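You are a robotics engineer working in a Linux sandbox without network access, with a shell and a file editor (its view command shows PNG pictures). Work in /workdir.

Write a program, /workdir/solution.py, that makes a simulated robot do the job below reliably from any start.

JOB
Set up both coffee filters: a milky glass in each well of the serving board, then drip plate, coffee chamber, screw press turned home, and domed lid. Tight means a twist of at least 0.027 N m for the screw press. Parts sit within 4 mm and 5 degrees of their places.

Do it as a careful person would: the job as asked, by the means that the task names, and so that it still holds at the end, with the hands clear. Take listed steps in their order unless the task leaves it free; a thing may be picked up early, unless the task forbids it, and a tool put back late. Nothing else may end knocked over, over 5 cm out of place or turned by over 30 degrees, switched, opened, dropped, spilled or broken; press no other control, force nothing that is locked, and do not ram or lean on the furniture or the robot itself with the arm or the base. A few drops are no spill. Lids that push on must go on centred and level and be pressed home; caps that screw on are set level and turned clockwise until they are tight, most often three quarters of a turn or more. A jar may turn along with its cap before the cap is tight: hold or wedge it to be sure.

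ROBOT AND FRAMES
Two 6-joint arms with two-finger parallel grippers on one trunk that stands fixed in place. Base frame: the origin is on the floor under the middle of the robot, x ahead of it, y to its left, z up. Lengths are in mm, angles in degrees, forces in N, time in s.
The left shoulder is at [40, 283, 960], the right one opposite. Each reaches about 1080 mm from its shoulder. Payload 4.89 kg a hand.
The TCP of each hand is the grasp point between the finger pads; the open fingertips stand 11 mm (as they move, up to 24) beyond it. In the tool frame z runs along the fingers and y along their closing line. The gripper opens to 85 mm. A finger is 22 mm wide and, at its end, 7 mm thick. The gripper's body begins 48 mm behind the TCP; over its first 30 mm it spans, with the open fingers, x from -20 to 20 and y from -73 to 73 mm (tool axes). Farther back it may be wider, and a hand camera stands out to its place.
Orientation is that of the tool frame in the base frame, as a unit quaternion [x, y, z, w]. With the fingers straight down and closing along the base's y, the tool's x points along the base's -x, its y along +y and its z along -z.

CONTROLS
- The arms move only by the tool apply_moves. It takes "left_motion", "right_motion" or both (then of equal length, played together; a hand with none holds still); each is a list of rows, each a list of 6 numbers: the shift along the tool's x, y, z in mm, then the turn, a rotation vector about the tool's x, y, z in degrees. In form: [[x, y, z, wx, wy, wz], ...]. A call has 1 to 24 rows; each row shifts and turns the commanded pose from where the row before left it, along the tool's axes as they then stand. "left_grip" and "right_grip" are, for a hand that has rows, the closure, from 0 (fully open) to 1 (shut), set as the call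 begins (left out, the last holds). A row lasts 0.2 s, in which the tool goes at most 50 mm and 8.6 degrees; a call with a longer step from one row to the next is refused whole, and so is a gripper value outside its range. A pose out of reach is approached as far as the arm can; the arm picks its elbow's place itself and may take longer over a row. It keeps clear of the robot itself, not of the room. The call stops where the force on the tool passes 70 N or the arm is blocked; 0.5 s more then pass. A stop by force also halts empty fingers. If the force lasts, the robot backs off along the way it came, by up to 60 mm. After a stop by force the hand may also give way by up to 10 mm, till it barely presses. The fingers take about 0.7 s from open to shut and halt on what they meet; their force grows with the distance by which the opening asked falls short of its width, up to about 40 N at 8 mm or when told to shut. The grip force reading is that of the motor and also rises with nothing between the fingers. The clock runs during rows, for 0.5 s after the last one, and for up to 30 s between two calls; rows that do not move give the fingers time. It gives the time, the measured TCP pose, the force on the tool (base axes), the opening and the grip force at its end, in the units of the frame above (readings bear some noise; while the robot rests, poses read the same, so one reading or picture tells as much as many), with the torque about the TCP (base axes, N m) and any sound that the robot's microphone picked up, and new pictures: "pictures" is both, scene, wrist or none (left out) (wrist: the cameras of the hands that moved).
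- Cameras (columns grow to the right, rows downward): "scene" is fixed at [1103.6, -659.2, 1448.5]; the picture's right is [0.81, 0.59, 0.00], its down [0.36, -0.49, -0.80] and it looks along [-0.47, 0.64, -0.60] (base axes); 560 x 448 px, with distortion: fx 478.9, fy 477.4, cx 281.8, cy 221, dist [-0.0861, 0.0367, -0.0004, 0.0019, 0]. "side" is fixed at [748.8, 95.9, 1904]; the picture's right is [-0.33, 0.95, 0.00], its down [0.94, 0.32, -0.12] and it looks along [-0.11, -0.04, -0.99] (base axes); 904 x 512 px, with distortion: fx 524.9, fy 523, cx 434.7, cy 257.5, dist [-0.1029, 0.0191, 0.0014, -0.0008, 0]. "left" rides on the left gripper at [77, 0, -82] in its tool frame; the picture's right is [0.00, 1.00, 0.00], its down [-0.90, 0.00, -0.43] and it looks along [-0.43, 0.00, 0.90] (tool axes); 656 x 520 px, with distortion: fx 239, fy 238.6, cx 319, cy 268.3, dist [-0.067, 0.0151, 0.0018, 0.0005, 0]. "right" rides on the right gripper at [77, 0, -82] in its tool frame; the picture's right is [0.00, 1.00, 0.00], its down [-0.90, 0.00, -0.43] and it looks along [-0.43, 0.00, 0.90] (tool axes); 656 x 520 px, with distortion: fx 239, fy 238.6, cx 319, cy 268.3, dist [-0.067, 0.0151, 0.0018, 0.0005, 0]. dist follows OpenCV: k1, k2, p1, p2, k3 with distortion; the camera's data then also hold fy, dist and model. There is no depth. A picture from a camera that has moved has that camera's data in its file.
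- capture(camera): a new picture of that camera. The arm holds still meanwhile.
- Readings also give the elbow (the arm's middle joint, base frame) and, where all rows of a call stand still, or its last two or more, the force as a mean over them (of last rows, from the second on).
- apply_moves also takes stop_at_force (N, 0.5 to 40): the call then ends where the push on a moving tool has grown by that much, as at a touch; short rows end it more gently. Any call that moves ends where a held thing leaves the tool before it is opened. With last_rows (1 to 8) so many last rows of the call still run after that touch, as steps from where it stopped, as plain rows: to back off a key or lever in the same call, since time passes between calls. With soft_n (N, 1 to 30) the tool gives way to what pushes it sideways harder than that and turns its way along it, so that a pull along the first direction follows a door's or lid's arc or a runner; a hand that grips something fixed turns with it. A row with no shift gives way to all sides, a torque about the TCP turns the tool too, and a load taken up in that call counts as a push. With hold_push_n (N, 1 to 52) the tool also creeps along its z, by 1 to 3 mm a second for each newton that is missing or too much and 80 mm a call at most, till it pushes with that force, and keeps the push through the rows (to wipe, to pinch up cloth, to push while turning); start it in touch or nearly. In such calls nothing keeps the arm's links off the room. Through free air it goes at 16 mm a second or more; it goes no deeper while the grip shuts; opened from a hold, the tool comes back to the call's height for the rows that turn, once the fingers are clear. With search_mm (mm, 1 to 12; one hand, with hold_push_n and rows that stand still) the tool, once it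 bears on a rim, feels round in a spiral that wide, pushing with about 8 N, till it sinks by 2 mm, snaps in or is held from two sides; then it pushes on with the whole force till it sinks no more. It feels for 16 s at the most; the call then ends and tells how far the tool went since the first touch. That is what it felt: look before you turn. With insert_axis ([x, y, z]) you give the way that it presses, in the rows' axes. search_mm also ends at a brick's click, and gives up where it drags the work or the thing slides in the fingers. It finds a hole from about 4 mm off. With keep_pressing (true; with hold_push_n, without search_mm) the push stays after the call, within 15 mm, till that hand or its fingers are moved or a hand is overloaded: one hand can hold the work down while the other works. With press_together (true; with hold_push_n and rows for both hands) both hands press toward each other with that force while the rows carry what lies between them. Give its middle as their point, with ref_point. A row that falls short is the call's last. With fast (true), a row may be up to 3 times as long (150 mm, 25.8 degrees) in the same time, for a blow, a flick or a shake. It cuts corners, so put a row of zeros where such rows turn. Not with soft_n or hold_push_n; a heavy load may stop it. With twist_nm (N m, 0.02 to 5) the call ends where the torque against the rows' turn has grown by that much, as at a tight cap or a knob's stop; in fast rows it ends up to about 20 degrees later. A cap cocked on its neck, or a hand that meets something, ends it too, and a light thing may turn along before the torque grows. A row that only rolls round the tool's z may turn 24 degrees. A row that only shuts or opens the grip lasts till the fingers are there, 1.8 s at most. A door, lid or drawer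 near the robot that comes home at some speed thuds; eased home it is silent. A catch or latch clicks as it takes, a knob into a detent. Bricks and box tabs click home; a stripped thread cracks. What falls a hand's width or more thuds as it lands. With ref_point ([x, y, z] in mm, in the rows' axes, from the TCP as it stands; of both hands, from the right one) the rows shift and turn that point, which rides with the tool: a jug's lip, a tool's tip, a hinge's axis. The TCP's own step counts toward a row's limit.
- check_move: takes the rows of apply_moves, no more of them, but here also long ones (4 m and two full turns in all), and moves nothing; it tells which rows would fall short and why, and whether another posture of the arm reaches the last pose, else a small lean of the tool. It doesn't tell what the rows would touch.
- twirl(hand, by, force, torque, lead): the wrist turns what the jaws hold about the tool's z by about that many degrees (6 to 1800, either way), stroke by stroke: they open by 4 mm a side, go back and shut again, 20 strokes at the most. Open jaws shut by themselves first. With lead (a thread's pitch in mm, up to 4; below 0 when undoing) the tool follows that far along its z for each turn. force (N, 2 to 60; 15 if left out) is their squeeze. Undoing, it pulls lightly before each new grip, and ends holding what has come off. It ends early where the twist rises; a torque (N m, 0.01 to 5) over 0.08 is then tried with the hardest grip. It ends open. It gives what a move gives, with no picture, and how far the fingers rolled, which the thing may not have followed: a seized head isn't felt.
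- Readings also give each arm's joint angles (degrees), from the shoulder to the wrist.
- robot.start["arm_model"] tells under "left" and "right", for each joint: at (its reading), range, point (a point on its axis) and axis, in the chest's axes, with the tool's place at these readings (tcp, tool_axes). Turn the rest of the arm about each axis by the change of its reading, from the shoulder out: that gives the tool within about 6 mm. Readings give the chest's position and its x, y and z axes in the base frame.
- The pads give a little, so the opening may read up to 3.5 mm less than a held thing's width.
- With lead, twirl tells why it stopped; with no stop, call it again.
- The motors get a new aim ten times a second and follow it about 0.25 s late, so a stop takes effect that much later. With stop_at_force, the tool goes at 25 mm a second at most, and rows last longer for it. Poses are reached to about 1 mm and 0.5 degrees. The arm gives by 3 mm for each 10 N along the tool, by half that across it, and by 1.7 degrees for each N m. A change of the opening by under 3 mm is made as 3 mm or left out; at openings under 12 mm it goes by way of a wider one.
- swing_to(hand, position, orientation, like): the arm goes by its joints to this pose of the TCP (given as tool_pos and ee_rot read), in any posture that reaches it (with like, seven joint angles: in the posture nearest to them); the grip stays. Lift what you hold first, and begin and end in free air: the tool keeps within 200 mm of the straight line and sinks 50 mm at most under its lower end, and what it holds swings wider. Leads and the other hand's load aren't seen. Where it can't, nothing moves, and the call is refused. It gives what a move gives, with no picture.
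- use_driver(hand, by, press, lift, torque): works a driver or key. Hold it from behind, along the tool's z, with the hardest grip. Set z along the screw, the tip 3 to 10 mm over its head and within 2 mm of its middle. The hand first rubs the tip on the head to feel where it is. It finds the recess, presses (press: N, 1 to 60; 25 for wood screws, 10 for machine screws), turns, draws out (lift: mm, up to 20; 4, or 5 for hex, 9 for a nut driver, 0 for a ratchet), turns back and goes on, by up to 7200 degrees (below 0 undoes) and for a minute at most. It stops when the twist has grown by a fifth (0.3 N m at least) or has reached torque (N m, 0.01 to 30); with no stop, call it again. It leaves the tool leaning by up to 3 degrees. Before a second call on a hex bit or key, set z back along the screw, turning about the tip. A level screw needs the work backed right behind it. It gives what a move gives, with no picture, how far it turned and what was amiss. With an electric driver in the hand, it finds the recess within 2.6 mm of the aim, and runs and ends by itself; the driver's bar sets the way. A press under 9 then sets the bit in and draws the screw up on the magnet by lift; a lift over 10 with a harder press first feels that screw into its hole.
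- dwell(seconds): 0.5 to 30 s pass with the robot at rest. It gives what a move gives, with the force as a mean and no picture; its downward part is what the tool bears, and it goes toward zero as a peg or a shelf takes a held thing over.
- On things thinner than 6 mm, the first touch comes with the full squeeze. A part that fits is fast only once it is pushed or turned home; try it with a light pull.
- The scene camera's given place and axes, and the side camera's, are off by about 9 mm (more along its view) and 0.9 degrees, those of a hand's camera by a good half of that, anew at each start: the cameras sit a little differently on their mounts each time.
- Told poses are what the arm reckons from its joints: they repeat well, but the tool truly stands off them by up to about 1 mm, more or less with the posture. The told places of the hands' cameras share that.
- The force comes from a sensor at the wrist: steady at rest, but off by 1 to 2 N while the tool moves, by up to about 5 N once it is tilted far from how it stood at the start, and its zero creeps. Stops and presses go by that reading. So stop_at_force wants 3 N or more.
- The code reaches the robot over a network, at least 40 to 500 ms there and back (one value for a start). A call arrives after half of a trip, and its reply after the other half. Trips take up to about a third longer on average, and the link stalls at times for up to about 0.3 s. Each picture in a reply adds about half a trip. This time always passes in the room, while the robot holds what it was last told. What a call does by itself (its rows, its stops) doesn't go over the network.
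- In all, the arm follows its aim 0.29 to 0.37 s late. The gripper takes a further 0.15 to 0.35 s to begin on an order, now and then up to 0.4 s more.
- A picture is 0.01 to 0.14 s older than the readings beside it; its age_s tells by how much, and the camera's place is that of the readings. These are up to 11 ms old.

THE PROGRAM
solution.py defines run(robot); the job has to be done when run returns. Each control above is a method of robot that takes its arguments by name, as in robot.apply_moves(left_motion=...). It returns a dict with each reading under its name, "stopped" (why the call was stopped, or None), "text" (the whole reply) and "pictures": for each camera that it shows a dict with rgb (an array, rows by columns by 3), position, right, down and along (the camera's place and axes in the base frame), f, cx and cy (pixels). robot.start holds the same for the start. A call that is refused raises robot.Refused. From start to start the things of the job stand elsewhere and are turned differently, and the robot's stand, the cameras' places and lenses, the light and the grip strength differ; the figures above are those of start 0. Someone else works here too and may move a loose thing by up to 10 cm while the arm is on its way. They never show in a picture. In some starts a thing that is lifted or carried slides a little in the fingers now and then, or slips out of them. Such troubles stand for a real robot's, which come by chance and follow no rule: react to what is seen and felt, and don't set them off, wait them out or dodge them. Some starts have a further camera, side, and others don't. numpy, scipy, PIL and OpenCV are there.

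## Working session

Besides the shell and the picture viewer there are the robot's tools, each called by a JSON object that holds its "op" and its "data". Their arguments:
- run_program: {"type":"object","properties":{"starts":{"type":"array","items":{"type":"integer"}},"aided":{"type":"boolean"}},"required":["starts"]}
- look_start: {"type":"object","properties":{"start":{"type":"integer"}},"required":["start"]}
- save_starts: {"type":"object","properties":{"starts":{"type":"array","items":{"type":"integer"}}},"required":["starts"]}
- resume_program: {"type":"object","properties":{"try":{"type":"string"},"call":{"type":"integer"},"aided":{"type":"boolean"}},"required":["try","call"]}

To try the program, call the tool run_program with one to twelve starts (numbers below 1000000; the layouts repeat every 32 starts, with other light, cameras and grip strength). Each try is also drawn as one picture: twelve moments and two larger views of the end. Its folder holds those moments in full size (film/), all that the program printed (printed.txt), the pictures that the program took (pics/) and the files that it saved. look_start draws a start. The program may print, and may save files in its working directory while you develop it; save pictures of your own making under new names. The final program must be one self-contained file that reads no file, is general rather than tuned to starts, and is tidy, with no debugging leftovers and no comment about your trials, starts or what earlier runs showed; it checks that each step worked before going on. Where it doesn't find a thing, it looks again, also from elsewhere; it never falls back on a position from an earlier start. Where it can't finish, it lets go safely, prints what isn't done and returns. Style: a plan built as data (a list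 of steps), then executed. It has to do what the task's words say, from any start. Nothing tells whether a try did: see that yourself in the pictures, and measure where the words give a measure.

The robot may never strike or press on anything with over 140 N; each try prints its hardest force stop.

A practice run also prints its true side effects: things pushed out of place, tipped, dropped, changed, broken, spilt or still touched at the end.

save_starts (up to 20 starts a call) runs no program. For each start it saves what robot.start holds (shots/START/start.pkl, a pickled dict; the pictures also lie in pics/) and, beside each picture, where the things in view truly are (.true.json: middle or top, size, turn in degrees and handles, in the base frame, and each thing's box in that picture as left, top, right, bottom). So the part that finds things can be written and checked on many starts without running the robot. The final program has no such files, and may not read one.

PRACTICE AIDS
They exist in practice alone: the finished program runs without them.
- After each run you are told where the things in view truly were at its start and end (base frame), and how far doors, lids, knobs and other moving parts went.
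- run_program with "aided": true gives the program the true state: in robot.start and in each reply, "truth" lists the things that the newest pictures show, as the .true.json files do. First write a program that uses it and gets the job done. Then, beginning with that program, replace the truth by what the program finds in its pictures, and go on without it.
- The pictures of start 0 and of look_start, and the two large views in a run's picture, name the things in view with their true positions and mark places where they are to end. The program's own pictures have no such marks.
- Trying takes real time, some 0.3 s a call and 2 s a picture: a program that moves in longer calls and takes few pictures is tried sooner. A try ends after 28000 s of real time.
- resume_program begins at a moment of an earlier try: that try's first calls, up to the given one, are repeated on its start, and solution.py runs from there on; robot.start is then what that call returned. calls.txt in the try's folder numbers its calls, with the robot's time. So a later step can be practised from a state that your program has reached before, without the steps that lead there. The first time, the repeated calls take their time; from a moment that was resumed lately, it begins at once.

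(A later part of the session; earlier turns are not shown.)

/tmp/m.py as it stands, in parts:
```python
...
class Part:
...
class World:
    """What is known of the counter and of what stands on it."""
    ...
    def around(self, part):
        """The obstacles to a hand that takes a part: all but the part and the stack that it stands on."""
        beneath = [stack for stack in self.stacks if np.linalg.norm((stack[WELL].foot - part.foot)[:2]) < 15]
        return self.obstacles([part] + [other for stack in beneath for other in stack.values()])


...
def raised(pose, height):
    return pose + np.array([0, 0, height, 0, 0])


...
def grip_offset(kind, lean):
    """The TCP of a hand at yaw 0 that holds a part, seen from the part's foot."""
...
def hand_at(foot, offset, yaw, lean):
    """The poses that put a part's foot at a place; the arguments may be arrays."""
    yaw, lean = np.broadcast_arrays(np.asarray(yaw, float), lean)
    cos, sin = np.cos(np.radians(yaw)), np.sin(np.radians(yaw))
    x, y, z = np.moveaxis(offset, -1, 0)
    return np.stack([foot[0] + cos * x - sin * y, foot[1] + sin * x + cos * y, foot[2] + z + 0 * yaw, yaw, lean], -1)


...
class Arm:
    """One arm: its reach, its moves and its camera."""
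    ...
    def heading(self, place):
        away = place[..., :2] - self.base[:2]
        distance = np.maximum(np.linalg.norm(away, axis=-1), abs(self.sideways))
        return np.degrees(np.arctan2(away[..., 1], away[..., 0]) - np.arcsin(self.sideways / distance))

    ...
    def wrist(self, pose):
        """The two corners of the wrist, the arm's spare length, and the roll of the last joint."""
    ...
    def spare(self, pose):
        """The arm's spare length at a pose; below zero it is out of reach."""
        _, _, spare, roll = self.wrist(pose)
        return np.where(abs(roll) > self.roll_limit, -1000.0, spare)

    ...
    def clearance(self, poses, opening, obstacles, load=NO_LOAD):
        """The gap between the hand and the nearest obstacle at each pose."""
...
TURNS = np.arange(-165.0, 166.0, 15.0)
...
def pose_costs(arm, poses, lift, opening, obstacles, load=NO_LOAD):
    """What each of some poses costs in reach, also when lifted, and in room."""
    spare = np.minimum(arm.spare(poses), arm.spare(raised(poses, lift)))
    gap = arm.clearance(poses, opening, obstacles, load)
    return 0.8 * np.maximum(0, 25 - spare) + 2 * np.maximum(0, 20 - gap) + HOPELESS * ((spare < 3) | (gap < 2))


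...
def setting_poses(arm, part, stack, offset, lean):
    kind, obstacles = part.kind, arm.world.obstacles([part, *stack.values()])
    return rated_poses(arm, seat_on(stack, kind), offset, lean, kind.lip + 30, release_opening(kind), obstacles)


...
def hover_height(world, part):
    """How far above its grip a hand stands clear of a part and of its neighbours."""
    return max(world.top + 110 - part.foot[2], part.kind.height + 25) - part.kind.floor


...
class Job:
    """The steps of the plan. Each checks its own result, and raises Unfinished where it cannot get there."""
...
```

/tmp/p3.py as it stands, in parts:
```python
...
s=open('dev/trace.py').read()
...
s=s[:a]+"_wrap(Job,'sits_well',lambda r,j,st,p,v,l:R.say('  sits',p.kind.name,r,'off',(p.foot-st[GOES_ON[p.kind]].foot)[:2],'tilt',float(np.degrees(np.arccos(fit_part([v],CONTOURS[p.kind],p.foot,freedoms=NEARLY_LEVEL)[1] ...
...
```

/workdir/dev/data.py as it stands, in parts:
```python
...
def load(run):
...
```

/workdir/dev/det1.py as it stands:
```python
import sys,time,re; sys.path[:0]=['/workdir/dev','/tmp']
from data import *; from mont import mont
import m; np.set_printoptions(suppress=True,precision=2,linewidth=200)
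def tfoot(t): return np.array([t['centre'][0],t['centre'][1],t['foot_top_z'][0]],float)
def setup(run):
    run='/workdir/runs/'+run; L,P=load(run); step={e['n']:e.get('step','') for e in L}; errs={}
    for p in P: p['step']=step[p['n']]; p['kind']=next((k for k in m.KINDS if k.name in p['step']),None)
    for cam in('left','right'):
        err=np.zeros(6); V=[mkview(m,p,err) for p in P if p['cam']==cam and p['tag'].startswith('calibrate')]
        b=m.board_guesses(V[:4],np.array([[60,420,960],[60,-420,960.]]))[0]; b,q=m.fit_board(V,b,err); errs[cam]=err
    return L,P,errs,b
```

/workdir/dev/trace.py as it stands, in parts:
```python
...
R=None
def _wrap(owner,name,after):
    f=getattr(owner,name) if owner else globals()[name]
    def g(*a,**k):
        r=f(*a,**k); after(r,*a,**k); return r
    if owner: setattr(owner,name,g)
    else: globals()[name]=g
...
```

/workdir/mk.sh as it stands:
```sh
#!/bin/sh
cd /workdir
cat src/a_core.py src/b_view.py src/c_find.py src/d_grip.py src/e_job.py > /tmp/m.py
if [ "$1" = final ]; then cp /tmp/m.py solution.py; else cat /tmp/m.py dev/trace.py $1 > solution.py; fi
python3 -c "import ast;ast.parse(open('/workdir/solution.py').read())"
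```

{"op": "run_program", "data": {"starts": [16,17,18,19,20,21]}}

```text
start 16: the program ran to its end; ended at 785 s after 393 calls; force stops 0; side effects: none; picture: runs/046_start16/film.png
truly, at the start (base frame, mm): milky glass middle [867.0, 158.0, 842.0], turned -22.0 degrees; drip plate middle [847.0, 302.0, 809.0], turned 125.0 degrees; coffee chamber middle [715.0, 300.0, 830.0], turned 22.0 degrees; domed lid middle [735.0, 176.0, 818.0], turned -87.0 degrees; milky glass middle [826.0, -211.0, 842.0], turned -68.0 degrees; drip plate middle [855.0, -340.0, 809.0], turned 148.0 degrees; coffee chamber middle [725.0, -327.0, 830.0], turned 62.0 degrees; domed lid middle [719.0, -183.0, 818.0], turned 142.0 degrees; screw press middle [745.0, 84.0, 823.0], turned -69.0 degrees; screw press middle [712.0, -52.0, 823.0], turned 81.0 degrees; pork piece middle [1022.0, -260.0, 824.0], turned -90.0 degrees; serving board middle [855.0, -10.0, 809.0], turned -90.0 degrees; pork piece middle [1050.0, -289.0, 824.0], turned 0.0 degrees; pork bowl middle [1050.0, -260.0, 833.0], turned -90.0 degrees; pork piece middle [1049.0, -234.0, 825.0], turned 180.0 degrees
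truly, at the end (base frame, mm): milky glass middle [856.0, 48.0, 850.0], turned -32.0 degrees; drip plate middle [856.0, 47.0, 896.0], turned -59.0 degrees; coffee chamber middle [855.0, 47.0, 925.0], turned -169.0 degrees; domed lid middle [856.0, 47.0, 968.0], turned -95.0 degrees; milky glass middle [855.0, -68.0, 850.0], turned -60.0 degrees; drip plate middle [855.0, -67.0, 896.0], turned 82.0 degrees; coffee chamber middle [856.0, -67.0, 925.0], turned -6.0 degrees; domed lid middle [855.0, -68.0, 968.0], turned 148.0 degrees; screw press middle [855.0, 47.0, 940.0], turned 127.0 degrees; screw press middle [855.0, -67.0, 940.0], turned 3.0 degrees
truly, parts that move: utensil drawer slides from 0 (shut) to 315 (open) mm: 0 at the start, 0 to 0 on the way, 0 at the end; spoon drawer slides from 0 (shut) to 315 (open) mm: 0 at the start, 0 to 0 on the way, 0 at the end
Both filters are set up.

start 17: the program ran to its end; ended at 910 s after 397 calls; force stops 0; side effects: none; picture: runs/046_start17/film.png
truly, at the start (base frame, mm): milky glass middle [867.0, -165.0, 842.0], turned 7.0 degrees; drip plate middle [1057.0, -196.0, 809.0], turned -83.0 degrees; coffee chamber middle [1014.0, -25.0, 830.0], turned 86.0 degrees; domed lid middle [828.0, -7.0, 818.0], turned -55.0 degrees; milky glass middle [499.0, -153.0, 842.0], turned -159.0 degrees; drip plate middle [360.0, -173.0, 809.0], turned 177.0 degrees; coffee chamber middle [373.0, -39.0, 830.0], turned 89.0 degrees; domed lid middle [511.0, -21.0, 818.0], turned -174.0 degrees; screw press middle [719.0, -42.0, 823.0], turned 4.0 degrees; screw press middle [610.0, -7.0, 823.0], turned -25.0 degrees; pork piece middle [440.0, -322.0, 824.0], turned 180.0 degrees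; pork piece middle [466.0, -349.0, 825.0], turned 90.0 degrees; pork bowl middle [440.0, -350.0, 833.0], turned 180.0 degrees; pork piece middle [412.0, -350.0, 824.0], turned -90.0 degrees; pork piece middle [440.0, -378.0, 824.0], turned 0.0 degrees; mixing bowl middle [620.0, -350.0, 827.0], turned -180.0 degrees
truly, at the end (base frame, mm): milky glass middle [750.0, -154.0, 850.0], turned 7.0 degrees; drip plate middle [749.0, -155.0, 896.0], turned -174.0 degrees; coffee chamber middle [749.0, -155.0, 925.0], turned 15.0 degrees; domed lid middle [750.0, -155.0, 968.0], turned -64.0 degrees; milky glass middle [634.0, -154.0, 850.0], turned -155.0 degrees; drip plate middle [634.0, -155.0, 896.0], turned 104.0 degrees; coffee chamber middle [632.0, -155.0, 925.0], turned 16.0 degrees; domed lid middle [632.0, -154.0, 968.0], turned -177.0 degrees; screw press middle [749.0, -155.0, 940.0], turned -73.0 degrees; screw press middle [632.0, -155.0, 940.0], turned -113.0 degrees; pork piece middle [440.0, -378.0, 824.0], turned 0.0 degrees; pork bowl middle [440.0, -350.0, 833.0], turned 180.0 degrees; pork piece middle [412.0, -350.0, 824.0], turned -90.0 degrees; pork piece middle [466.0, -349.0, 825.0], turned 90.0 degrees; pork piece middle [440.0, -322.0, 824.0], turned 180.0 degrees; mixing bowl middle [620.0, -350.0, 827.0], turned -180.0 degrees
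truly, parts that move: utensil drawer slides from 0 (shut) to 315 (open) mm: 0 at the start, 0 to 0 on the way, 0 at the end
Both filters are set up.

start 18: the program ran to its end; ended at 769 s after 366 calls; force stops 0; side effects: none; picture: runs/046_start18/film.png
truly, at the start (base frame, mm): milky glass middle [788.0, 105.0, 842.0], turned -176.0 degrees; drip plate middle [820.0, 219.0, 809.0], turned 101.0 degrees; coffee chamber middle [786.0, 350.0, 830.0], turned -166.0 degrees; domed lid middle [669.0, 150.0, 818.0], turned -5.0 degrees; milky glass middle [819.0, -237.0, 842.0], turned -70.0 degrees; drip plate middle [849.0, -388.0, 809.0], turned -103.0 degrees; coffee chamber middle [711.0, -346.0, 830.0], turned 18.0 degrees; domed lid middle [689.0, -238.0, 818.0], turned -103.0 degrees; screw press middle [696.0, 33.0, 823.0], turned -81.0 degrees; screw press middle [656.0, -81.0, 823.0], turned -74.0 degrees; serving board middle [805.0, -60.0, 809.0], turned -90.0 degrees; pork piece middle [972.0, -310.0, 824.0], turned -90.0 degrees; pork piece middle [999.0, -284.0, 825.0], turned 180.0 degrees; pork bowl middle [1000.0, -310.0, 833.0], turned -90.0 degrees; pork piece middle [1000.0, -339.0, 824.0], turned 0.0 degrees; mixing bowl middle [1000.0, -130.0, 827.0], turned -90.0 degrees
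truly, at the end (base frame, mm): milky glass middle [805.0, -2.0, 850.0], turned 175.0 degrees; drip plate middle [805.0, -2.0, 896.0], turned 28.0 degrees; coffee chamber middle [806.0, -3.0, 925.0], turned 125.0 degrees; domed lid middle [806.0, -3.0, 968.0], turned -12.0 degrees; milky glass middle [806.0, -117.0, 850.0], turned -65.0 degrees; drip plate middle [806.0, -118.0, 896.0], turned -163.0 degrees; coffee chamber middle [806.0, -119.0, 925.0], turned -45.0 degrees; domed lid middle [805.0, -119.0, 968.0], turned -94.0 degrees; screw press middle [806.0, -3.0, 940.0], turned -139.0 degrees; screw press middle [806.0, -119.0, 940.0], turned -146.0 degrees
truly, parts that move: utensil drawer slides from 0 (shut) to 315 (open) mm: 0 at the start, 0 to 0 on the way, 0 at the end
Both filters are set up.

start 19: the program ran to its end; ended at 741 s after 358 calls; force stops 0; side effects: none; picture: runs/046_start19/film.png
truly, at the start (base frame, mm): milky glass middle [812.0, 209.0, 842.0], turned 82.0 degrees; drip plate middle [882.0, 336.0, 809.0], turned -7.0 degrees; coffee chamber middle [748.0, 317.0, 830.0], turned -70.0 degrees; domed lid middle [719.0, 201.0, 818.0], turned -168.0 degrees; milky glass middle [897.0, -215.0, 842.0], turned -100.0 degrees; drip plate middle [840.0, -325.0, 809.0], turned 86.0 degrees; coffee chamber middle [750.0, -319.0, 830.0], turned 179.0 degrees; domed lid middle [785.0, -185.0, 818.0], turned -128.0 degrees; screw press middle [716.0, 55.0, 823.0], turned -132.0 degrees; screw press middle [715.0, -40.0, 823.0], turned 125.0 degrees; serving board middle [855.0, -10.0, 809.0], turned -90.0 degrees
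truly, at the end (base frame, mm): milky glass middle [855.0, 47.0, 850.0], turned 69.0 degrees; drip plate middle [857.0, 47.0, 896.0], turned -76.0 degrees; coffee chamber middle [856.0, 48.0, 925.0], turned -157.0 degrees; domed lid middle [855.0, 47.0, 968.0], turned -177.0 degrees; milky glass middle [855.0, -69.0, 850.0], turned -92.0 degrees; drip plate middle [855.0, -68.0, 896.0], turned 12.0 degrees; coffee chamber middle [855.0, -68.0, 925.0], turned 100.0 degrees; domed lid middle [856.0, -69.0, 968.0], turned -121.0 degrees; screw press middle [856.0, 48.0, 940.0], turned 162.0 degrees; screw press middle [855.0, -68.0, 940.0], turned 38.0 degrees
truly, parts that move: utensil drawer slides from 0 (shut) to 315 (open) mm: 0 at the start, 0 to 0 on the way, 0 at the end; spoon drawer slides from 0 (shut) to 315 (open) mm: 0 at the start, 0 to 0 on the way, 0 at the end
Both filters are set up.

start 20: the program ran to its end; ended at 805 s after 354 calls; force stops 0; side effects: none; picture: runs/046_start20/film.png
truly, at the start (base frame, mm): milky glass middle [819.0, -132.0, 842.0], turned -125.0 degrees; drip plate middle [1015.0, -127.0, 809.0], turned -17.0 degrees; coffee chamber middle [948.0, 5.0, 830.0], turned -31.0 degrees; domed lid middle [845.0, 12.0, 818.0], turned -96.0 degrees; milky glass middle [463.0, -56.0, 842.0], turned 172.0 degrees; drip plate middle [343.0, -146.0, 809.0], turned -169.0 degrees; coffee chamber middle [351.0, -1.0, 830.0], turned -126.0 degrees; domed lid middle [471.0, 36.0, 818.0], turned -87.0 degrees; screw press middle [750.0, 4.0, 823.0], turned -59.0 degrees; screw press middle [555.0, 39.0, 823.0], turned 169.0 degrees; mixing bowl middle [570.0, -300.0, 827.0], turned -180.0 degrees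; pork piece middle [416.0, -299.0, 825.0], turned 90.0 degrees; pork piece middle [390.0, -272.0, 824.0], turned 180.0 degrees; pork bowl middle [390.0, -300.0, 833.0], turned 180.0 degrees; pork piece middle [390.0, -328.0, 824.0], turned 0.0 degrees; pork piece middle [362.0, -300.0, 824.0], turned -90.0 degrees
truly, at the end (base frame, mm): milky glass middle [700.0, -105.0, 850.0], turned -123.0 degrees; drip plate middle [698.0, -104.0, 896.0], turned -60.0 degrees; coffee chamber middle [699.0, -105.0, 925.0], turned -84.0 degrees; domed lid middle [700.0, -105.0, 968.0], turned -107.0 degrees; milky glass middle [583.0, -105.0, 850.0], turned 173.0 degrees; drip plate middle [582.0, -104.0, 896.0], turned 136.0 degrees; coffee chamber middle [583.0, -106.0, 925.0], turned 180.0 degrees; domed lid middle [583.0, -106.0, 968.0], turned -92.0 degrees; screw press middle [699.0, -105.0, 940.0], turned -116.0 degrees; screw press middle [583.0, -106.0, 940.0], turned 99.0 degrees; pork piece middle [390.0, -328.0, 824.0], turned 0.0 degrees; pork piece middle [416.0, -299.0, 825.0], turned 90.0 degrees; pork bowl middle [390.0, -300.0, 833.0], turned 180.0 degrees; pork piece middle [362.0, -300.0, 824.0], turned -90.0 degrees; pork piece middle [390.0, -272.0, 824.0], turned 180.0 degrees; mixing bowl middle [570.0, -300.0, 827.0], turned -180.0 degrees
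truly, parts that move: utensil drawer slides from 0 (shut) to 315 (open) mm: 0 at the start, 0 to 0 on the way, 0 at the end
Both filters are set up.

start 21: the program ran to its end; ended at 205 s after 55 calls; force stops 0; side effects: none; picture: runs/046_start21/film.png
truly, at the start (base frame, mm): milky glass middle [841.0, -123.0, 842.0], turned -17.0 degrees; drip plate middle [1065.0, -150.0, 809.0], turned -175.0 degrees; coffee chamber middle [1002.0, 5.0, 830.0], turned 116.0 degrees; domed lid middle [763.0, 27.0, 818.0], turned 116.0 degrees; milky glass middle [452.0, -149.0, 842.0], turned 165.0 degrees; drip plate middle [318.0, -132.0, 809.0], turned 180.0 degrees; coffee chamber middle [314.0, -19.0, 830.0], turned 59.0 degrees; domed lid middle [410.0, 54.0, 818.0], turned -177.0 degrees; screw press middle [472.0, -41.0, 823.0], turned -103.0 degrees; screw press middle [653.0, 57.0, 823.0], turned -35.0 degrees; mixing bowl middle [570.0, -300.0, 827.0], turned -180.0 degrees; lime half middle [728.0, -290.0, 821.0], turned -90.0 degrees; lime half middle [760.0, -259.0, 820.0], turned -180.0 degrees; lime half middle [760.0, -321.0, 820.0], turned 0.0 degrees; lime plate middle [760.0, -290.0, 812.0], turned -180.0 degrees; pork piece middle [416.0, -299.0, 825.0], turned 90.0 degrees
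truly, at the end (base frame, mm): milky glass middle [697.0, -105.0, 850.0], turned -14.0 degrees; drip plate middle [1065.0, -150.0, 809.0], turned -175.0 degrees; coffee chamber middle [1002.0, 5.0, 830.0], turned 116.0 degrees; domed lid middle [763.0, 27.0, 818.0], turned 116.0 degrees; milky glass middle [581.0, -105.0, 850.0], turned 174.0 degrees; drip plate middle [580.0, -105.0, 896.0], turned -177.0 degrees; coffee chamber middle [314.0, -19.0, 830.0], turned 59.0 degrees; domed lid middle [410.0, 54.0, 818.0], turned -177.0 degrees; screw press middle [472.0, -41.0, 823.0], turned -103.0 degrees; screw press middle [653.0, 57.0, 823.0], turned -35.0 degrees; pork piece middle [390.0, -328.0, 824.0], turned 0.0 degrees; pork piece middle [416.0, -299.0, 825.0], turned 90.0 degrees; pork bowl middle [390.0, -300.0, 833.0], turned 180.0 degrees; pork piece middle [362.0, -300.0, 824.0], turned -90.0 degrees; pork piece middle [390.0, -272.0, 824.0], turned 180.0 degrees; mixing bowl middle [570.0, -300.0, 827.0], turned -180.0 degrees
truly, parts that move: utensil drawer slides from 0 (shut) to 315 (open) mm: 0 at the start, 0 to 0 on the way, 0 at the end
Could not set the drip plate of filter 2: no hand has the reach and the room to carry it there.
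Not done: set the drip plate of filter 2; set the coffee chamber of filter 1; set the coffee chamber of filter 2; set the screw press of filter 1; turn the screw press of filter 1 home; set the screw press of filter 2; turn the screw press of filter 2 home; set the domed lid of filter 1; set the domed lid of filter 2; inspect both filters.
```

View /workdir/runs/046_start21/film.png

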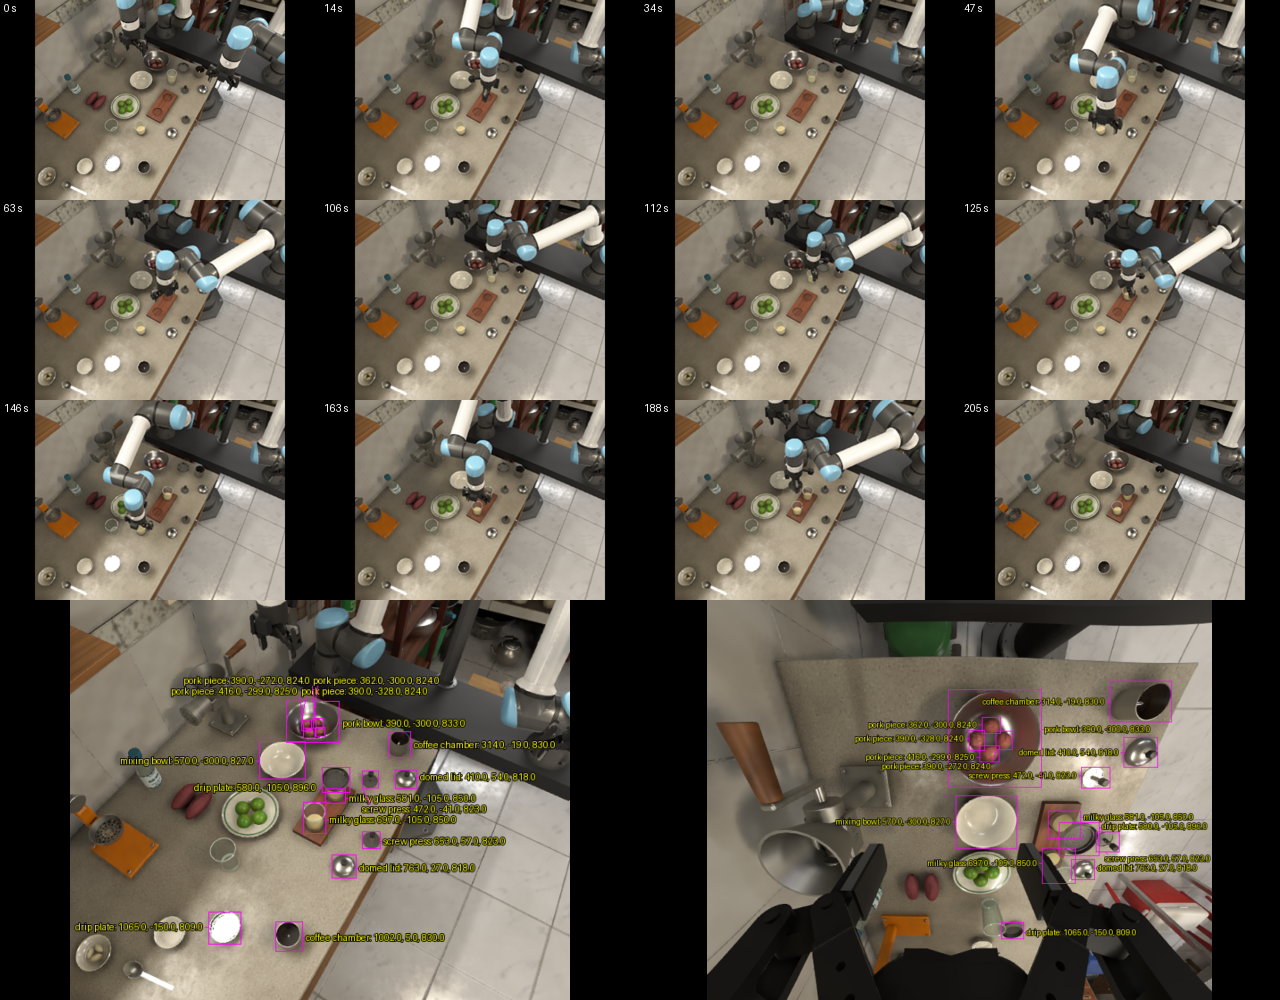

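{"op": "save_starts", "data": {"starts": [21,17]}}

```text
shots/21: start.pkl, pics/000_scene.true.json, pics/000_right.true.json, pics/000_left.true.json, pics/000_side.true.json
shots/17: start.pkl, pics/000_scene.true.json, pics/000_right.true.json, pics/000_left.true.json, pics/000_side.true.json
```

```bash
cd /workdir; cat dev/stubview.py; cat dev/shovetest.py | head -40; ls shots; cat runs/046_start21/calls.txt | tail -5
```

```text
class View:
    def __init__(self, picture, error, opening=None):
        self.told_place=np.array(picture['position'],float)
        self.told_axes=orthonormal(np.array([picture['right'],picture['down'],picture['along']],float).T)
import sys; sys.path[:0]=['/workdir/dev']
from det1 import *
import pickle,cv2
class Rb: pass
rb=Rb(); rb.start,w,p=pickle.load(open('/tmp/case65.pkl','rb'))
K={k.name:k for k in (m.WELL,*m.KINDS)}
for q in w.parts()+[s[k] for s in w.stacks for k in s]: q.kind=K[q.kind.name]
w.stacks=[{K[k.name]:v for k,v in s.items()} for s in w.stacks]
arms=[m.Arm(rb,s,w) for s in('left','right')]
rng=np.random.default_rng(0); stat={}; ims=[]; labs=[]
full=w.stacks
def draw(q,trail):
    im=np.full((400,450,3),255,np.uint8); px=lambda p:(int(p[0]-415),int(355+p[1])) 
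    for x,y,r,t in w.obstacles([q]): cv2.circle(im,px((x,y)),int(r),(int(250-1.3*(t-800)),)*3,-1)
    for foot in trail:
        for b in (foot+m.body_points(q.kind)@m.axes_along(q.up).T)[::3]: cv2.circle(im,px(b),1,(255,0,0) if foot is trail[0] else (0,0,255),-1)
    return im
for trial in range(60):
    k=m.KINDS[trial%5]; tilt=np.radians({m.GLASS:87,m.PLATE:180,m.CHAMBER:89,m.PRESS:112,m.LID:133}[k]); be=rng.uniform(0,6.28)
    w.stacks=[{kk:m.Part(kk,m.np.array(s[m.WELL].foot)+h*m.UP) for kk,h in zip((m.WELL,*m.KINDS),(0,8,87,95,117,149)) if kk is m.WELL or m.KINDS.index(kk)<m.KINDS.index(k)+i} for i,s in enumerate(full)]
    up=np.array([np.sin(tilt)*np.cos(be),np.sin(tilt)*np.sin(be),np.cos(tilt)]); body=m.body_points(k)@m.axes_along(up).T
    w.loose=[]
    while True:
        foot=np.r_[np.array([640,-155])+rng.uniform(-170,170,2),w.top-body[:,2].min()]
        room=m.room_around(foot+body,w.obstacles()).min()
        if 0<room<12: break
    q=m.Part(k,foot,up); w.loose=[q]; out=[]; trail=[foot]
    for n in range(4):
        y=m.best_turnover(arms,q,[])
        if y: out.append('turn'); break
        try: r=m.best_shove(arms,q,[]); q.foot=q.foot+m.SHOVE*(r[2]-r[1])[:3]/np.linalg.norm(r[2]-r[1]); out.append('shove'); trail.append(q.foot)
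        except m.Unfinished: out.append('STUCK'); break
    stat.setdefault(k.name,[]).append('+'.join(out))
    if out!=['turn']: ims.append(draw(q,trail)); labs.append(k.name+' '+'+'.join(out))
for k,v in stat.items(): print(k,v)
for i,l in zip(ims,labs): cv2.putText(i,l,(5,390),0,0.5,(0,0,0),1)
mont(ims,4,'/tmp/o.png')
0
1
10
11
12
13
14
15
17
2
21
3
4
5
6
7
8
9
51 194.5 s apply_moves
52 196.2 s apply_moves
53 198.1 s apply_moves
54 199.7 s apply_moves
55 204.4 s apply_moves
```

```bash
cd /workdir && cat > dev/reach1.py <<'E'
import sys; sys.path[:0]=['/workdir/dev']
from det1 import *
import pickle,json,glob
class Rb: pass
rb=Rb(); rb.start=pickle.load(open('shots/21/start.pkl','rb'))
w=m.World(top=800.); arms=[m.Arm(rb,s,w) for s in('left','right')]
if __name__=='__main__':
  print([a.base for a in arms],arms[0].span,arms[0].neck,arms[0].length,arms[0].sideways,arms[1].sideways)
  for k,foot in((m.PLATE,[1065,-150,800.]),(m.CHAMBER,[1002,5,800.])):
    p=m.Part(k,np.array(foot)); w.loose=[p]
    for a in arms:
        print(k.name,a.side,np.linalg.norm((p.foot-a.base)[:2]))
        for lean in range(25,76,5):
            off=m.grip_offset(k,lean); poses=m.hand_at(p.foot,off,a.heading(p.foot)+m.TURNS,lean)
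            i=np.argmax(a.spare(poses)); lift=m.hover_height(w,p)-10
            print('  ',lean,off,m.TURNS[i],'spare %.1f lifted %.1f'%(a.spare(poses)[i],a.spare(m.raised(poses,lift))[i]),'clear %.1f'%a.clearance(poses,85,np.zeros((0,4)))[i])
  print('farthest distance from the base by kind')
  for k in m.KINDS:
    for lean in (k.max_lean,55,60,65):
      for d in range(1200,800,-2):
        p=m.Part(k,np.r_[arms[1].base[0]+d,arms[1].base[1],800.]); a=arms[1]
        poses=m.hand_at(p.foot,m.grip_offset(k,lean),a.heading(p.foot)+m.TURNS,lean)
        if (m.pose_costs(a,poses,m.hover_height(w,p)-10,k.opening,np.zeros((0,4)))<m.HOPELESS).any(): print('  ',k.name,lean,d); break
E
python3 dev/reach1.py
```

```text
[array([ 59.9, 420.1, 960.1]), array([  59.9, -419.9,  960.1])] 816.9604365365062 100.05409999999992 242.0600759914491 -134.03751 134.04019000000002
drip plate left 1155.525862973218
   25 [-0.51  0.   21.61] -15.0 spare -137.9 lifted -146.6 clear 38.8
   30 [-0.71  0.   21.9 ] -15.0 spare -122.3 lifted -129.4 clear 37.1
   35 [-0.95  0.   22.07] -15.0 spare -108.5 lifted -113.8 clear 31.2
   40 [-1.23  0.   22.1 ] -15.0 spare -96.7 lifted -100.1 clear 20.2
   45 [-1.56  0.   22.  ] -15.0 spare -87.1 lifted -88.4 clear 8.9
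   50 [-1.94  0.   21.76] -15.0 spare -80.0 lifted -78.9 clear -2.6
   55 [-2.36  0.   21.4 ] -15.0 spare -75.3 lifted -71.8 clear -14.2
   60 [-2.81  0.   20.9 ] -15.0 spare -73.4 lifted -67.4 clear -25.8
   65 [-3.29  0.   20.28] -15.0 spare -74.1 lifted -65.6 clear -37.4
   70 [-3.79  0.   19.54] -15.0 spare -77.6 lifted -66.5 clear -53.1
   75 [-4.3   0.   19.15] -15.0 spare -83.6 lifted -70.1 clear -76.5
drip plate right 1040.707461297362
   25 [-0.51  0.   21.61] 15.0 spare -22.0 lifted -31.9 clear 38.8
   30 [-0.71  0.   21.9 ] 15.0 spare -6.2 lifted -14.3 clear 37.1
   35 [-0.95  0.   22.07] 15.0 spare 7.8 lifted 1.6 clear 31.2
   40 [-1.23  0.   22.1 ] 15.0 spare 19.7 lifted 15.7 clear 20.2
   45 [-1.56  0.   22.  ] 15.0 spare 29.2 lifted 27.8 clear 8.9
   50 [-1.94  0.   21.76] 15.0 spare 36.3 lifted 37.5 clear -2.6
   55 [-2.36  0.   21.4 ] 15.0 spare 40.7 lifted 44.8 clear -14.2
   60 [-2.81  0.   20.9 ] 15.0 spare 42.4 lifted 49.3 clear -25.8
   65 [-3.29  0.   20.28] 15.0 spare 41.3 lifted 51.1 clear -37.4
   70 [-3.79  0.   19.54] 15.0 spare 37.3 lifted 50.1 clear -53.0
   75 [-4.3   0.   19.15] 15.0 spare 30.7 lifted 46.2 clear -76.4
coffee chamber left 1029.4952258267156
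   25 [-2.5   0.   54.35] -15.0 spare -10.8 lifted -20.3 clear 71.6
   30 [-2.95  0.   54.12] -15.0 spare 5.9 lifted -2.2 clear 69.3
   35 [-3.39  0.   53.84] -15.0 spare 20.8 lifted 14.3 clear 62.9
   40 [-3.8   0.   53.53] -15.0 spare 33.6 lifted 28.8 clear 51.6
   45 [-4.18  0.   53.18] -15.0 spare 44.0 lifted 41.1 clear 40.1
   50 [-4.53  0.   52.8 ] -15.0 spare 52.0 lifted 51.1 clear 28.4
   55 [-4.84  0.   52.39] -15.0 spare 57.2 lifted 58.5 clear 16.8
   60 [-5.12  0.   51.95] -15.0 spare 59.6 lifted 63.1 clear 5.2
   65 [-5.35  0.   51.5 ] -15.0 spare 59.1 lifted 64.8 clear -6.2
   70 [-5.55  0.   51.02] -15.0 spare 55.8 lifted 63.7 clear -21.5
   75 [-5.71  0.   50.53] -15.0 spare 49.6 lifted 59.7 clear -45.1
coffee chamber right 1033.48556835594
   25 [-2.5   0.   54.35] 15.0 spare -14.9 lifted -24.3 clear 71.6
   30 [-2.95  0.   54.12] 15.0 spare 1.8 lifted -6.2 clear 69.3
   35 [-3.39  0.   53.84] 15.0 spare 16.7 lifted 10.2 clear 62.9
   40 [-3.8   0.   53.53] 15.0 spare 29.5 lifted 24.7 clear 51.6
   45 [-4.18  0.   53.18] 15.0 spare 40.0 lifted 37.1 clear 40.1
   50 [-4.53  0.   52.8 ] 15.0 spare 47.9 lifted 47.0 clear 28.4
   55 [-4.84  0.   52.39] 15.0 spare 53.2 lifted 54.4 clear 16.8
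   60 [-5.12  0.   51.95] 15.0 spare 55.6 lifted 59.0 clear 5.2
   65 [-5.35  0.   51.5 ] 15.0 spare 55.1 lifted 60.8 clear -6.2
   70 [-5.55  0.   51.02] 15.0 spare 51.8 lifted 59.7 clear -21.5
   75 [-5.71  0.   50.53] 15.0 spare 45.7 lifted 55.7 clear -45.0
farthest distance from the base by kind
   milky glass 50 1066
   milky glass 55 1074
   milky glass 60 1076
   milky glass 65 1076
   drip plate 45 1064
   coffee chamber 55 1082
   coffee chamber 55 1082
   coffee chamber 60 1084
   screw press 30 1026
   screw press 55 1086
   screw press 60 1090
   domed lid 30 1028
   domed lid 55 1090
```

```bash
cd /workdir && cat >> dev/trace.py <<'E'
def _dump(j,*a):
    w=j.world; P=lambda p:(p.kind.name,p.foot,p.up)
    pickle.dump(dict(top=w.top,loose=[P(p) for p in w.loose],stacks=[[P(p) for p in s.values()] for s in w.stacks],clutter=w.clutter,places=w.places),open('world_%d.pkl'%R.n,'wb'))
_ch=Job.clear_hands
def _c(j): _dump(j); _ch(j)
Job.clear_hands=_c
_wrap(Job,'take_stock',lambda r,j:_dump(j))
E
./mk.sh; python3 -c "
import pickle; s=pickle.load(open('shots/21/start.pkl','rb')); print(s['arm_model']['right']['range'], s['arm_model']['left']['range'])"
```

```text
[[-170.0, 170.0], [-95.0, 112.0], [0.0, 0.0], [2.0, 164.0], [-66.0, 273.0], [-170.0, 170.0], [-175.0, 175.0]] [[-170.0, 170.0], [-95.0, 112.0], [0.0, 0.0], [2.0, 164.0], [-66.0, 273.0], [-170.0, 170.0], [-175.0, 175.0]]
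```

{"op": "run_program", "data": {"starts": [21], "aided": true}}

```text
start 21: the program ran to its end; ended at 258 s after 69 calls; force stops 0; side effects: none; picture: runs/048_start21/film.png
truly, at the start (base frame, mm): milky glass middle [841.0, -123.0, 842.0], turned -17.0 degrees; drip plate middle [1065.0, -150.0, 809.0], turned -175.0 degrees; coffee chamber middle [1002.0, 5.0, 830.0], turned 116.0 degrees; domed lid middle [763.0, 27.0, 818.0], turned 116.0 degrees; milky glass middle [452.0, -149.0, 842.0], turned 165.0 degrees; drip plate middle [318.0, -132.0, 809.0], turned 180.0 degrees; coffee chamber middle [314.0, -19.0, 830.0], turned 59.0 degrees; domed lid middle [410.0, 54.0, 818.0], turned -177.0 degrees; screw press middle [472.0, -41.0, 823.0], turned -103.0 degrees; screw press middle [653.0, 57.0, 823.0], turned -35.0 degrees; mixing bowl middle [570.0, -300.0, 827.0], turned -180.0 degrees; lime half middle [728.0, -290.0, 821.0], turned -90.0 degrees; lime half middle [760.0, -259.0, 820.0], turned -180.0 degrees; lime half middle [760.0, -321.0, 820.0], turned 0.0 degrees; lime plate middle [760.0, -290.0, 812.0], turned -180.0 degrees; pork piece middle [416.0, -299.0, 825.0], turned 90.0 degrees
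truly, at the end (base frame, mm): milky glass middle [697.0, -105.0, 850.0], turned 2.0 degrees; drip plate middle [1065.0, -150.0, 809.0], turned -175.0 degrees; coffee chamber middle [1002.0, 5.0, 830.0], turned 116.0 degrees; domed lid middle [763.0, 27.0, 818.0], turned 116.0 degrees; milky glass middle [581.0, -104.0, 850.0], turned 174.0 degrees; drip plate middle [580.0, -103.0, 896.0], turned -177.0 degrees; coffee chamber middle [314.0, -19.0, 830.0], turned 59.0 degrees; domed lid middle [410.0, 54.0, 818.0], turned -177.0 degrees; screw press middle [472.0, -41.0, 823.0], turned -103.0 degrees; screw press middle [653.0, 57.0, 823.0], turned -35.0 degrees; pork piece middle [390.0, -328.0, 824.0], turned 0.0 degrees; pork piece middle [416.0, -299.0, 825.0], turned 90.0 degrees; pork bowl middle [390.0, -300.0, 833.0], turned 180.0 degrees; pork piece middle [362.0, -300.0, 824.0], turned -90.0 degrees; pork piece middle [390.0, -272.0, 824.0], turned 180.0 degrees; mixing bowl middle [570.0, -300.0, 827.0], turned -180.0 degrees
truly, parts that move: utensil drawer slides from 0 (shut) to 315 (open) mm: 0 at the start, 0 to 0 on the way, 0 at the end
 36   150s !! set_part/carry_to/put/sight_seat/look_from stopped in row 5 (right hand): the held thing left the tool; the commanded pose is now the measured one []
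 43   167s   MOVED milky glass [794.7 -93.1 799.6] [845.8 -82.8 799.6] err [ 0.8 -0.8  0.1] tilt 0
 45   191s   searched milky glass [845.6 -82.9 842.1] 0.00 err [ 0.6 -0.9  0.1] tilt 0
Could not set the drip plate of filter 2: no hand has the reach and the room to carry it there.
Not done: set the drip plate of filter 2; set the coffee chamber of filter 1; set the coffee chamber of filter 2; set the screw press of filter 1; turn the screw press of filter 1 home; set the screw press of filter 2; turn the screw press of filter 2 home; set the domed lid of filter 1; set the domed lid of filter 2; inspect both filters.
```

```bash
cd /workdir && ls runs/048_start21 && grep "clutter\| part " runs/048_start21/trace.txt && cat > dev/reach2.py <<'E'
import sys; sys.path[:0]=['/workdir/dev']
from reach1 import *
K={k.name:k for k in (m.WELL,*m.KINDS)}
def load_world(f,w):
    d=pickle.load(open(f,'rb')); w.top=d['top']; w.clutter=d['clutter']; w.places=d['places']
    w.loose=[m.Part(K[k],f,u) for k,f,u in d['loose']]; w.stacks=[{K[k]:m.Part(K[k],f,u) for k,f,u in s} for s in d['stacks']]
if __name__=='__main__':
  load_world('runs/048_start21/world_69.pkl' if glob.glob('runs/048_start21/world_69.pkl') else sorted(glob.glob('runs/048_start21/world_*.pkl'))[-1],w)
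  p=next(p for p in w.loose if p.kind is m.PLATE); a=arms[1]; k=p.kind; obs=w.around(p); lift=m.hover_height(w,p)-10
  for lean in (35,40,45,-35,-40,-45,-50):
    T=np.arange(-180,181,7.5); off=m.grip_offset(k,lean); poses=m.hand_at(p.foot,off,a.heading(p.foot)+T,lean)
    sp=np.minimum(a.wrist(poses)[2],a.wrist(m.raised(poses,lift))[2]); gap=a.clearance(poses,85,obs); roll=a.wrist(poses)[3]
    print(lean,[(float(t),int(s),int(g),int(r)) for t,s,g,r in zip(T,sp,gap,roll) if s>-3])
    print('    set',m.setting_poses(a,p,w.stacks[1],off,lean)[1].min())
E
python3 dev/reach2.py
```

```text
calls.txt
film
film.png
log.pkl
pics
printed.txt
solution.py
trace.txt
world_19.pkl
world_68.pkl
 19    78s    part milky glass [ 842.  -123.3  799.6]
 19    78s    part milky glass [ 452.3 -149.4  799.6]
 19    78s    part drip plate [ 319.3 -132.7  799.6]
 19    78s    part drip plate [1065.6 -150.3  799.6]
 19    78s    part coffee chamber [314.9 -19.4 799.6]
 19    78s    part coffee chamber [1002.3    4.6  799.6]
 19    78s    part screw press [653.3  56.6 799.6]
 19    78s    part screw press [472.5 -41.5 799.6]
 19    78s    part domed lid [763.8  26.5 799.6]
 19    78s    part domed lid [410.2  53.6 799.6]
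 19    78s    clutter [ 758.9 -291.    80.   829.6]
 19    78s    clutter [1148.9 -261.    41.   829.6]
 19    78s    clutter [ 569.9 -300.    71.   859.6]
 19    78s    clutter [ 917.9 -252.    35.   894.6]
 19    78s    clutter [ 389.9 -300.    86.   869.6]
 19    78s    clutter [1085.9 -249.    38.   874.6]
35 [(0.0, 0, -5, 0), (7.5, 1, -9, 7), (15.0, 1, -12, 14), (22.5, -1, -15, 21)]
    set 0.44999999999999996
40 [(-15.0, 2, -3, -13), (-7.5, 9, 2, -6), (0.0, 14, -3, 0), (7.5, 15, -9, 6), (15.0, 15, -12, 13), (22.5, 12, -15, 20), (30.0, 6, -18, 28), (37.5, -1, -22, 36)]
    set 2.25
45 [(-22.5, 3, -18, -19), (-15.0, 13, -13, -12), (-7.5, 20, -4, -6), (0.0, 25, -5, 0), (7.5, 27, -8, 6), (15.0, 27, -12, 12), (22.5, 23, -15, 19), (30.0, 17, -18, 26), (37.5, 9, -23, 34), (45.0, -1, -24, 42)]
    set 2.25
-35 [(-180.0, 0, -5, -180), (-172.5, 1, -9, -172), (-165.0, 1, -12, -165), (-157.5, -1, -15, -158), (180.0, 0, -5, 180)]
    set 0.44999999999999996
-40 [(-180.0, 14, -3, -180), (-172.5, 15, -9, -173), (-165.0, 15, -12, -166), (-157.5, 12, -15, -159), (-150.0, 6, -18, -151), (-142.5, -1, -22, -143), (165.0, 2, -3, 166), (172.5, 9, 2, 173), (180.0, 14, -3, 180)]
    set 0.8999999999999999
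-45 [(-180.0, 25, -5, -180), (-172.5, 27, -8, -173), (-165.0, 27, -12, -167), (-157.5, 23, -15, -160), (-150.0, 17, -18, -153), (-142.5, 9, -23, -145), (-135.0, -1, -24, -137), (157.5, 3, -18, 160), (165.0, 13, -13, 167), (172.5, 20, -4, 173), (180.0, 25, -5, 180)]
    set 1.3499999999999999
-50 [(-180.0, 33, -18, -180), (-172.5, 36, -18, -174), (-165.0, 35, -15, -168), (-157.5, 32, -15, -161), (-150.0, 26, -19, -154), (-142.5, 18, -24, -147), (-135.0, 6, -27, -139), (150.0, -2, -25, 154), (157.5, 10, -23, 161), (165.0, 20, -16, 168), (172.5, 28, -14, 174), (180.0, 33, -18, 180)]
    set 1.3499999999999999
```

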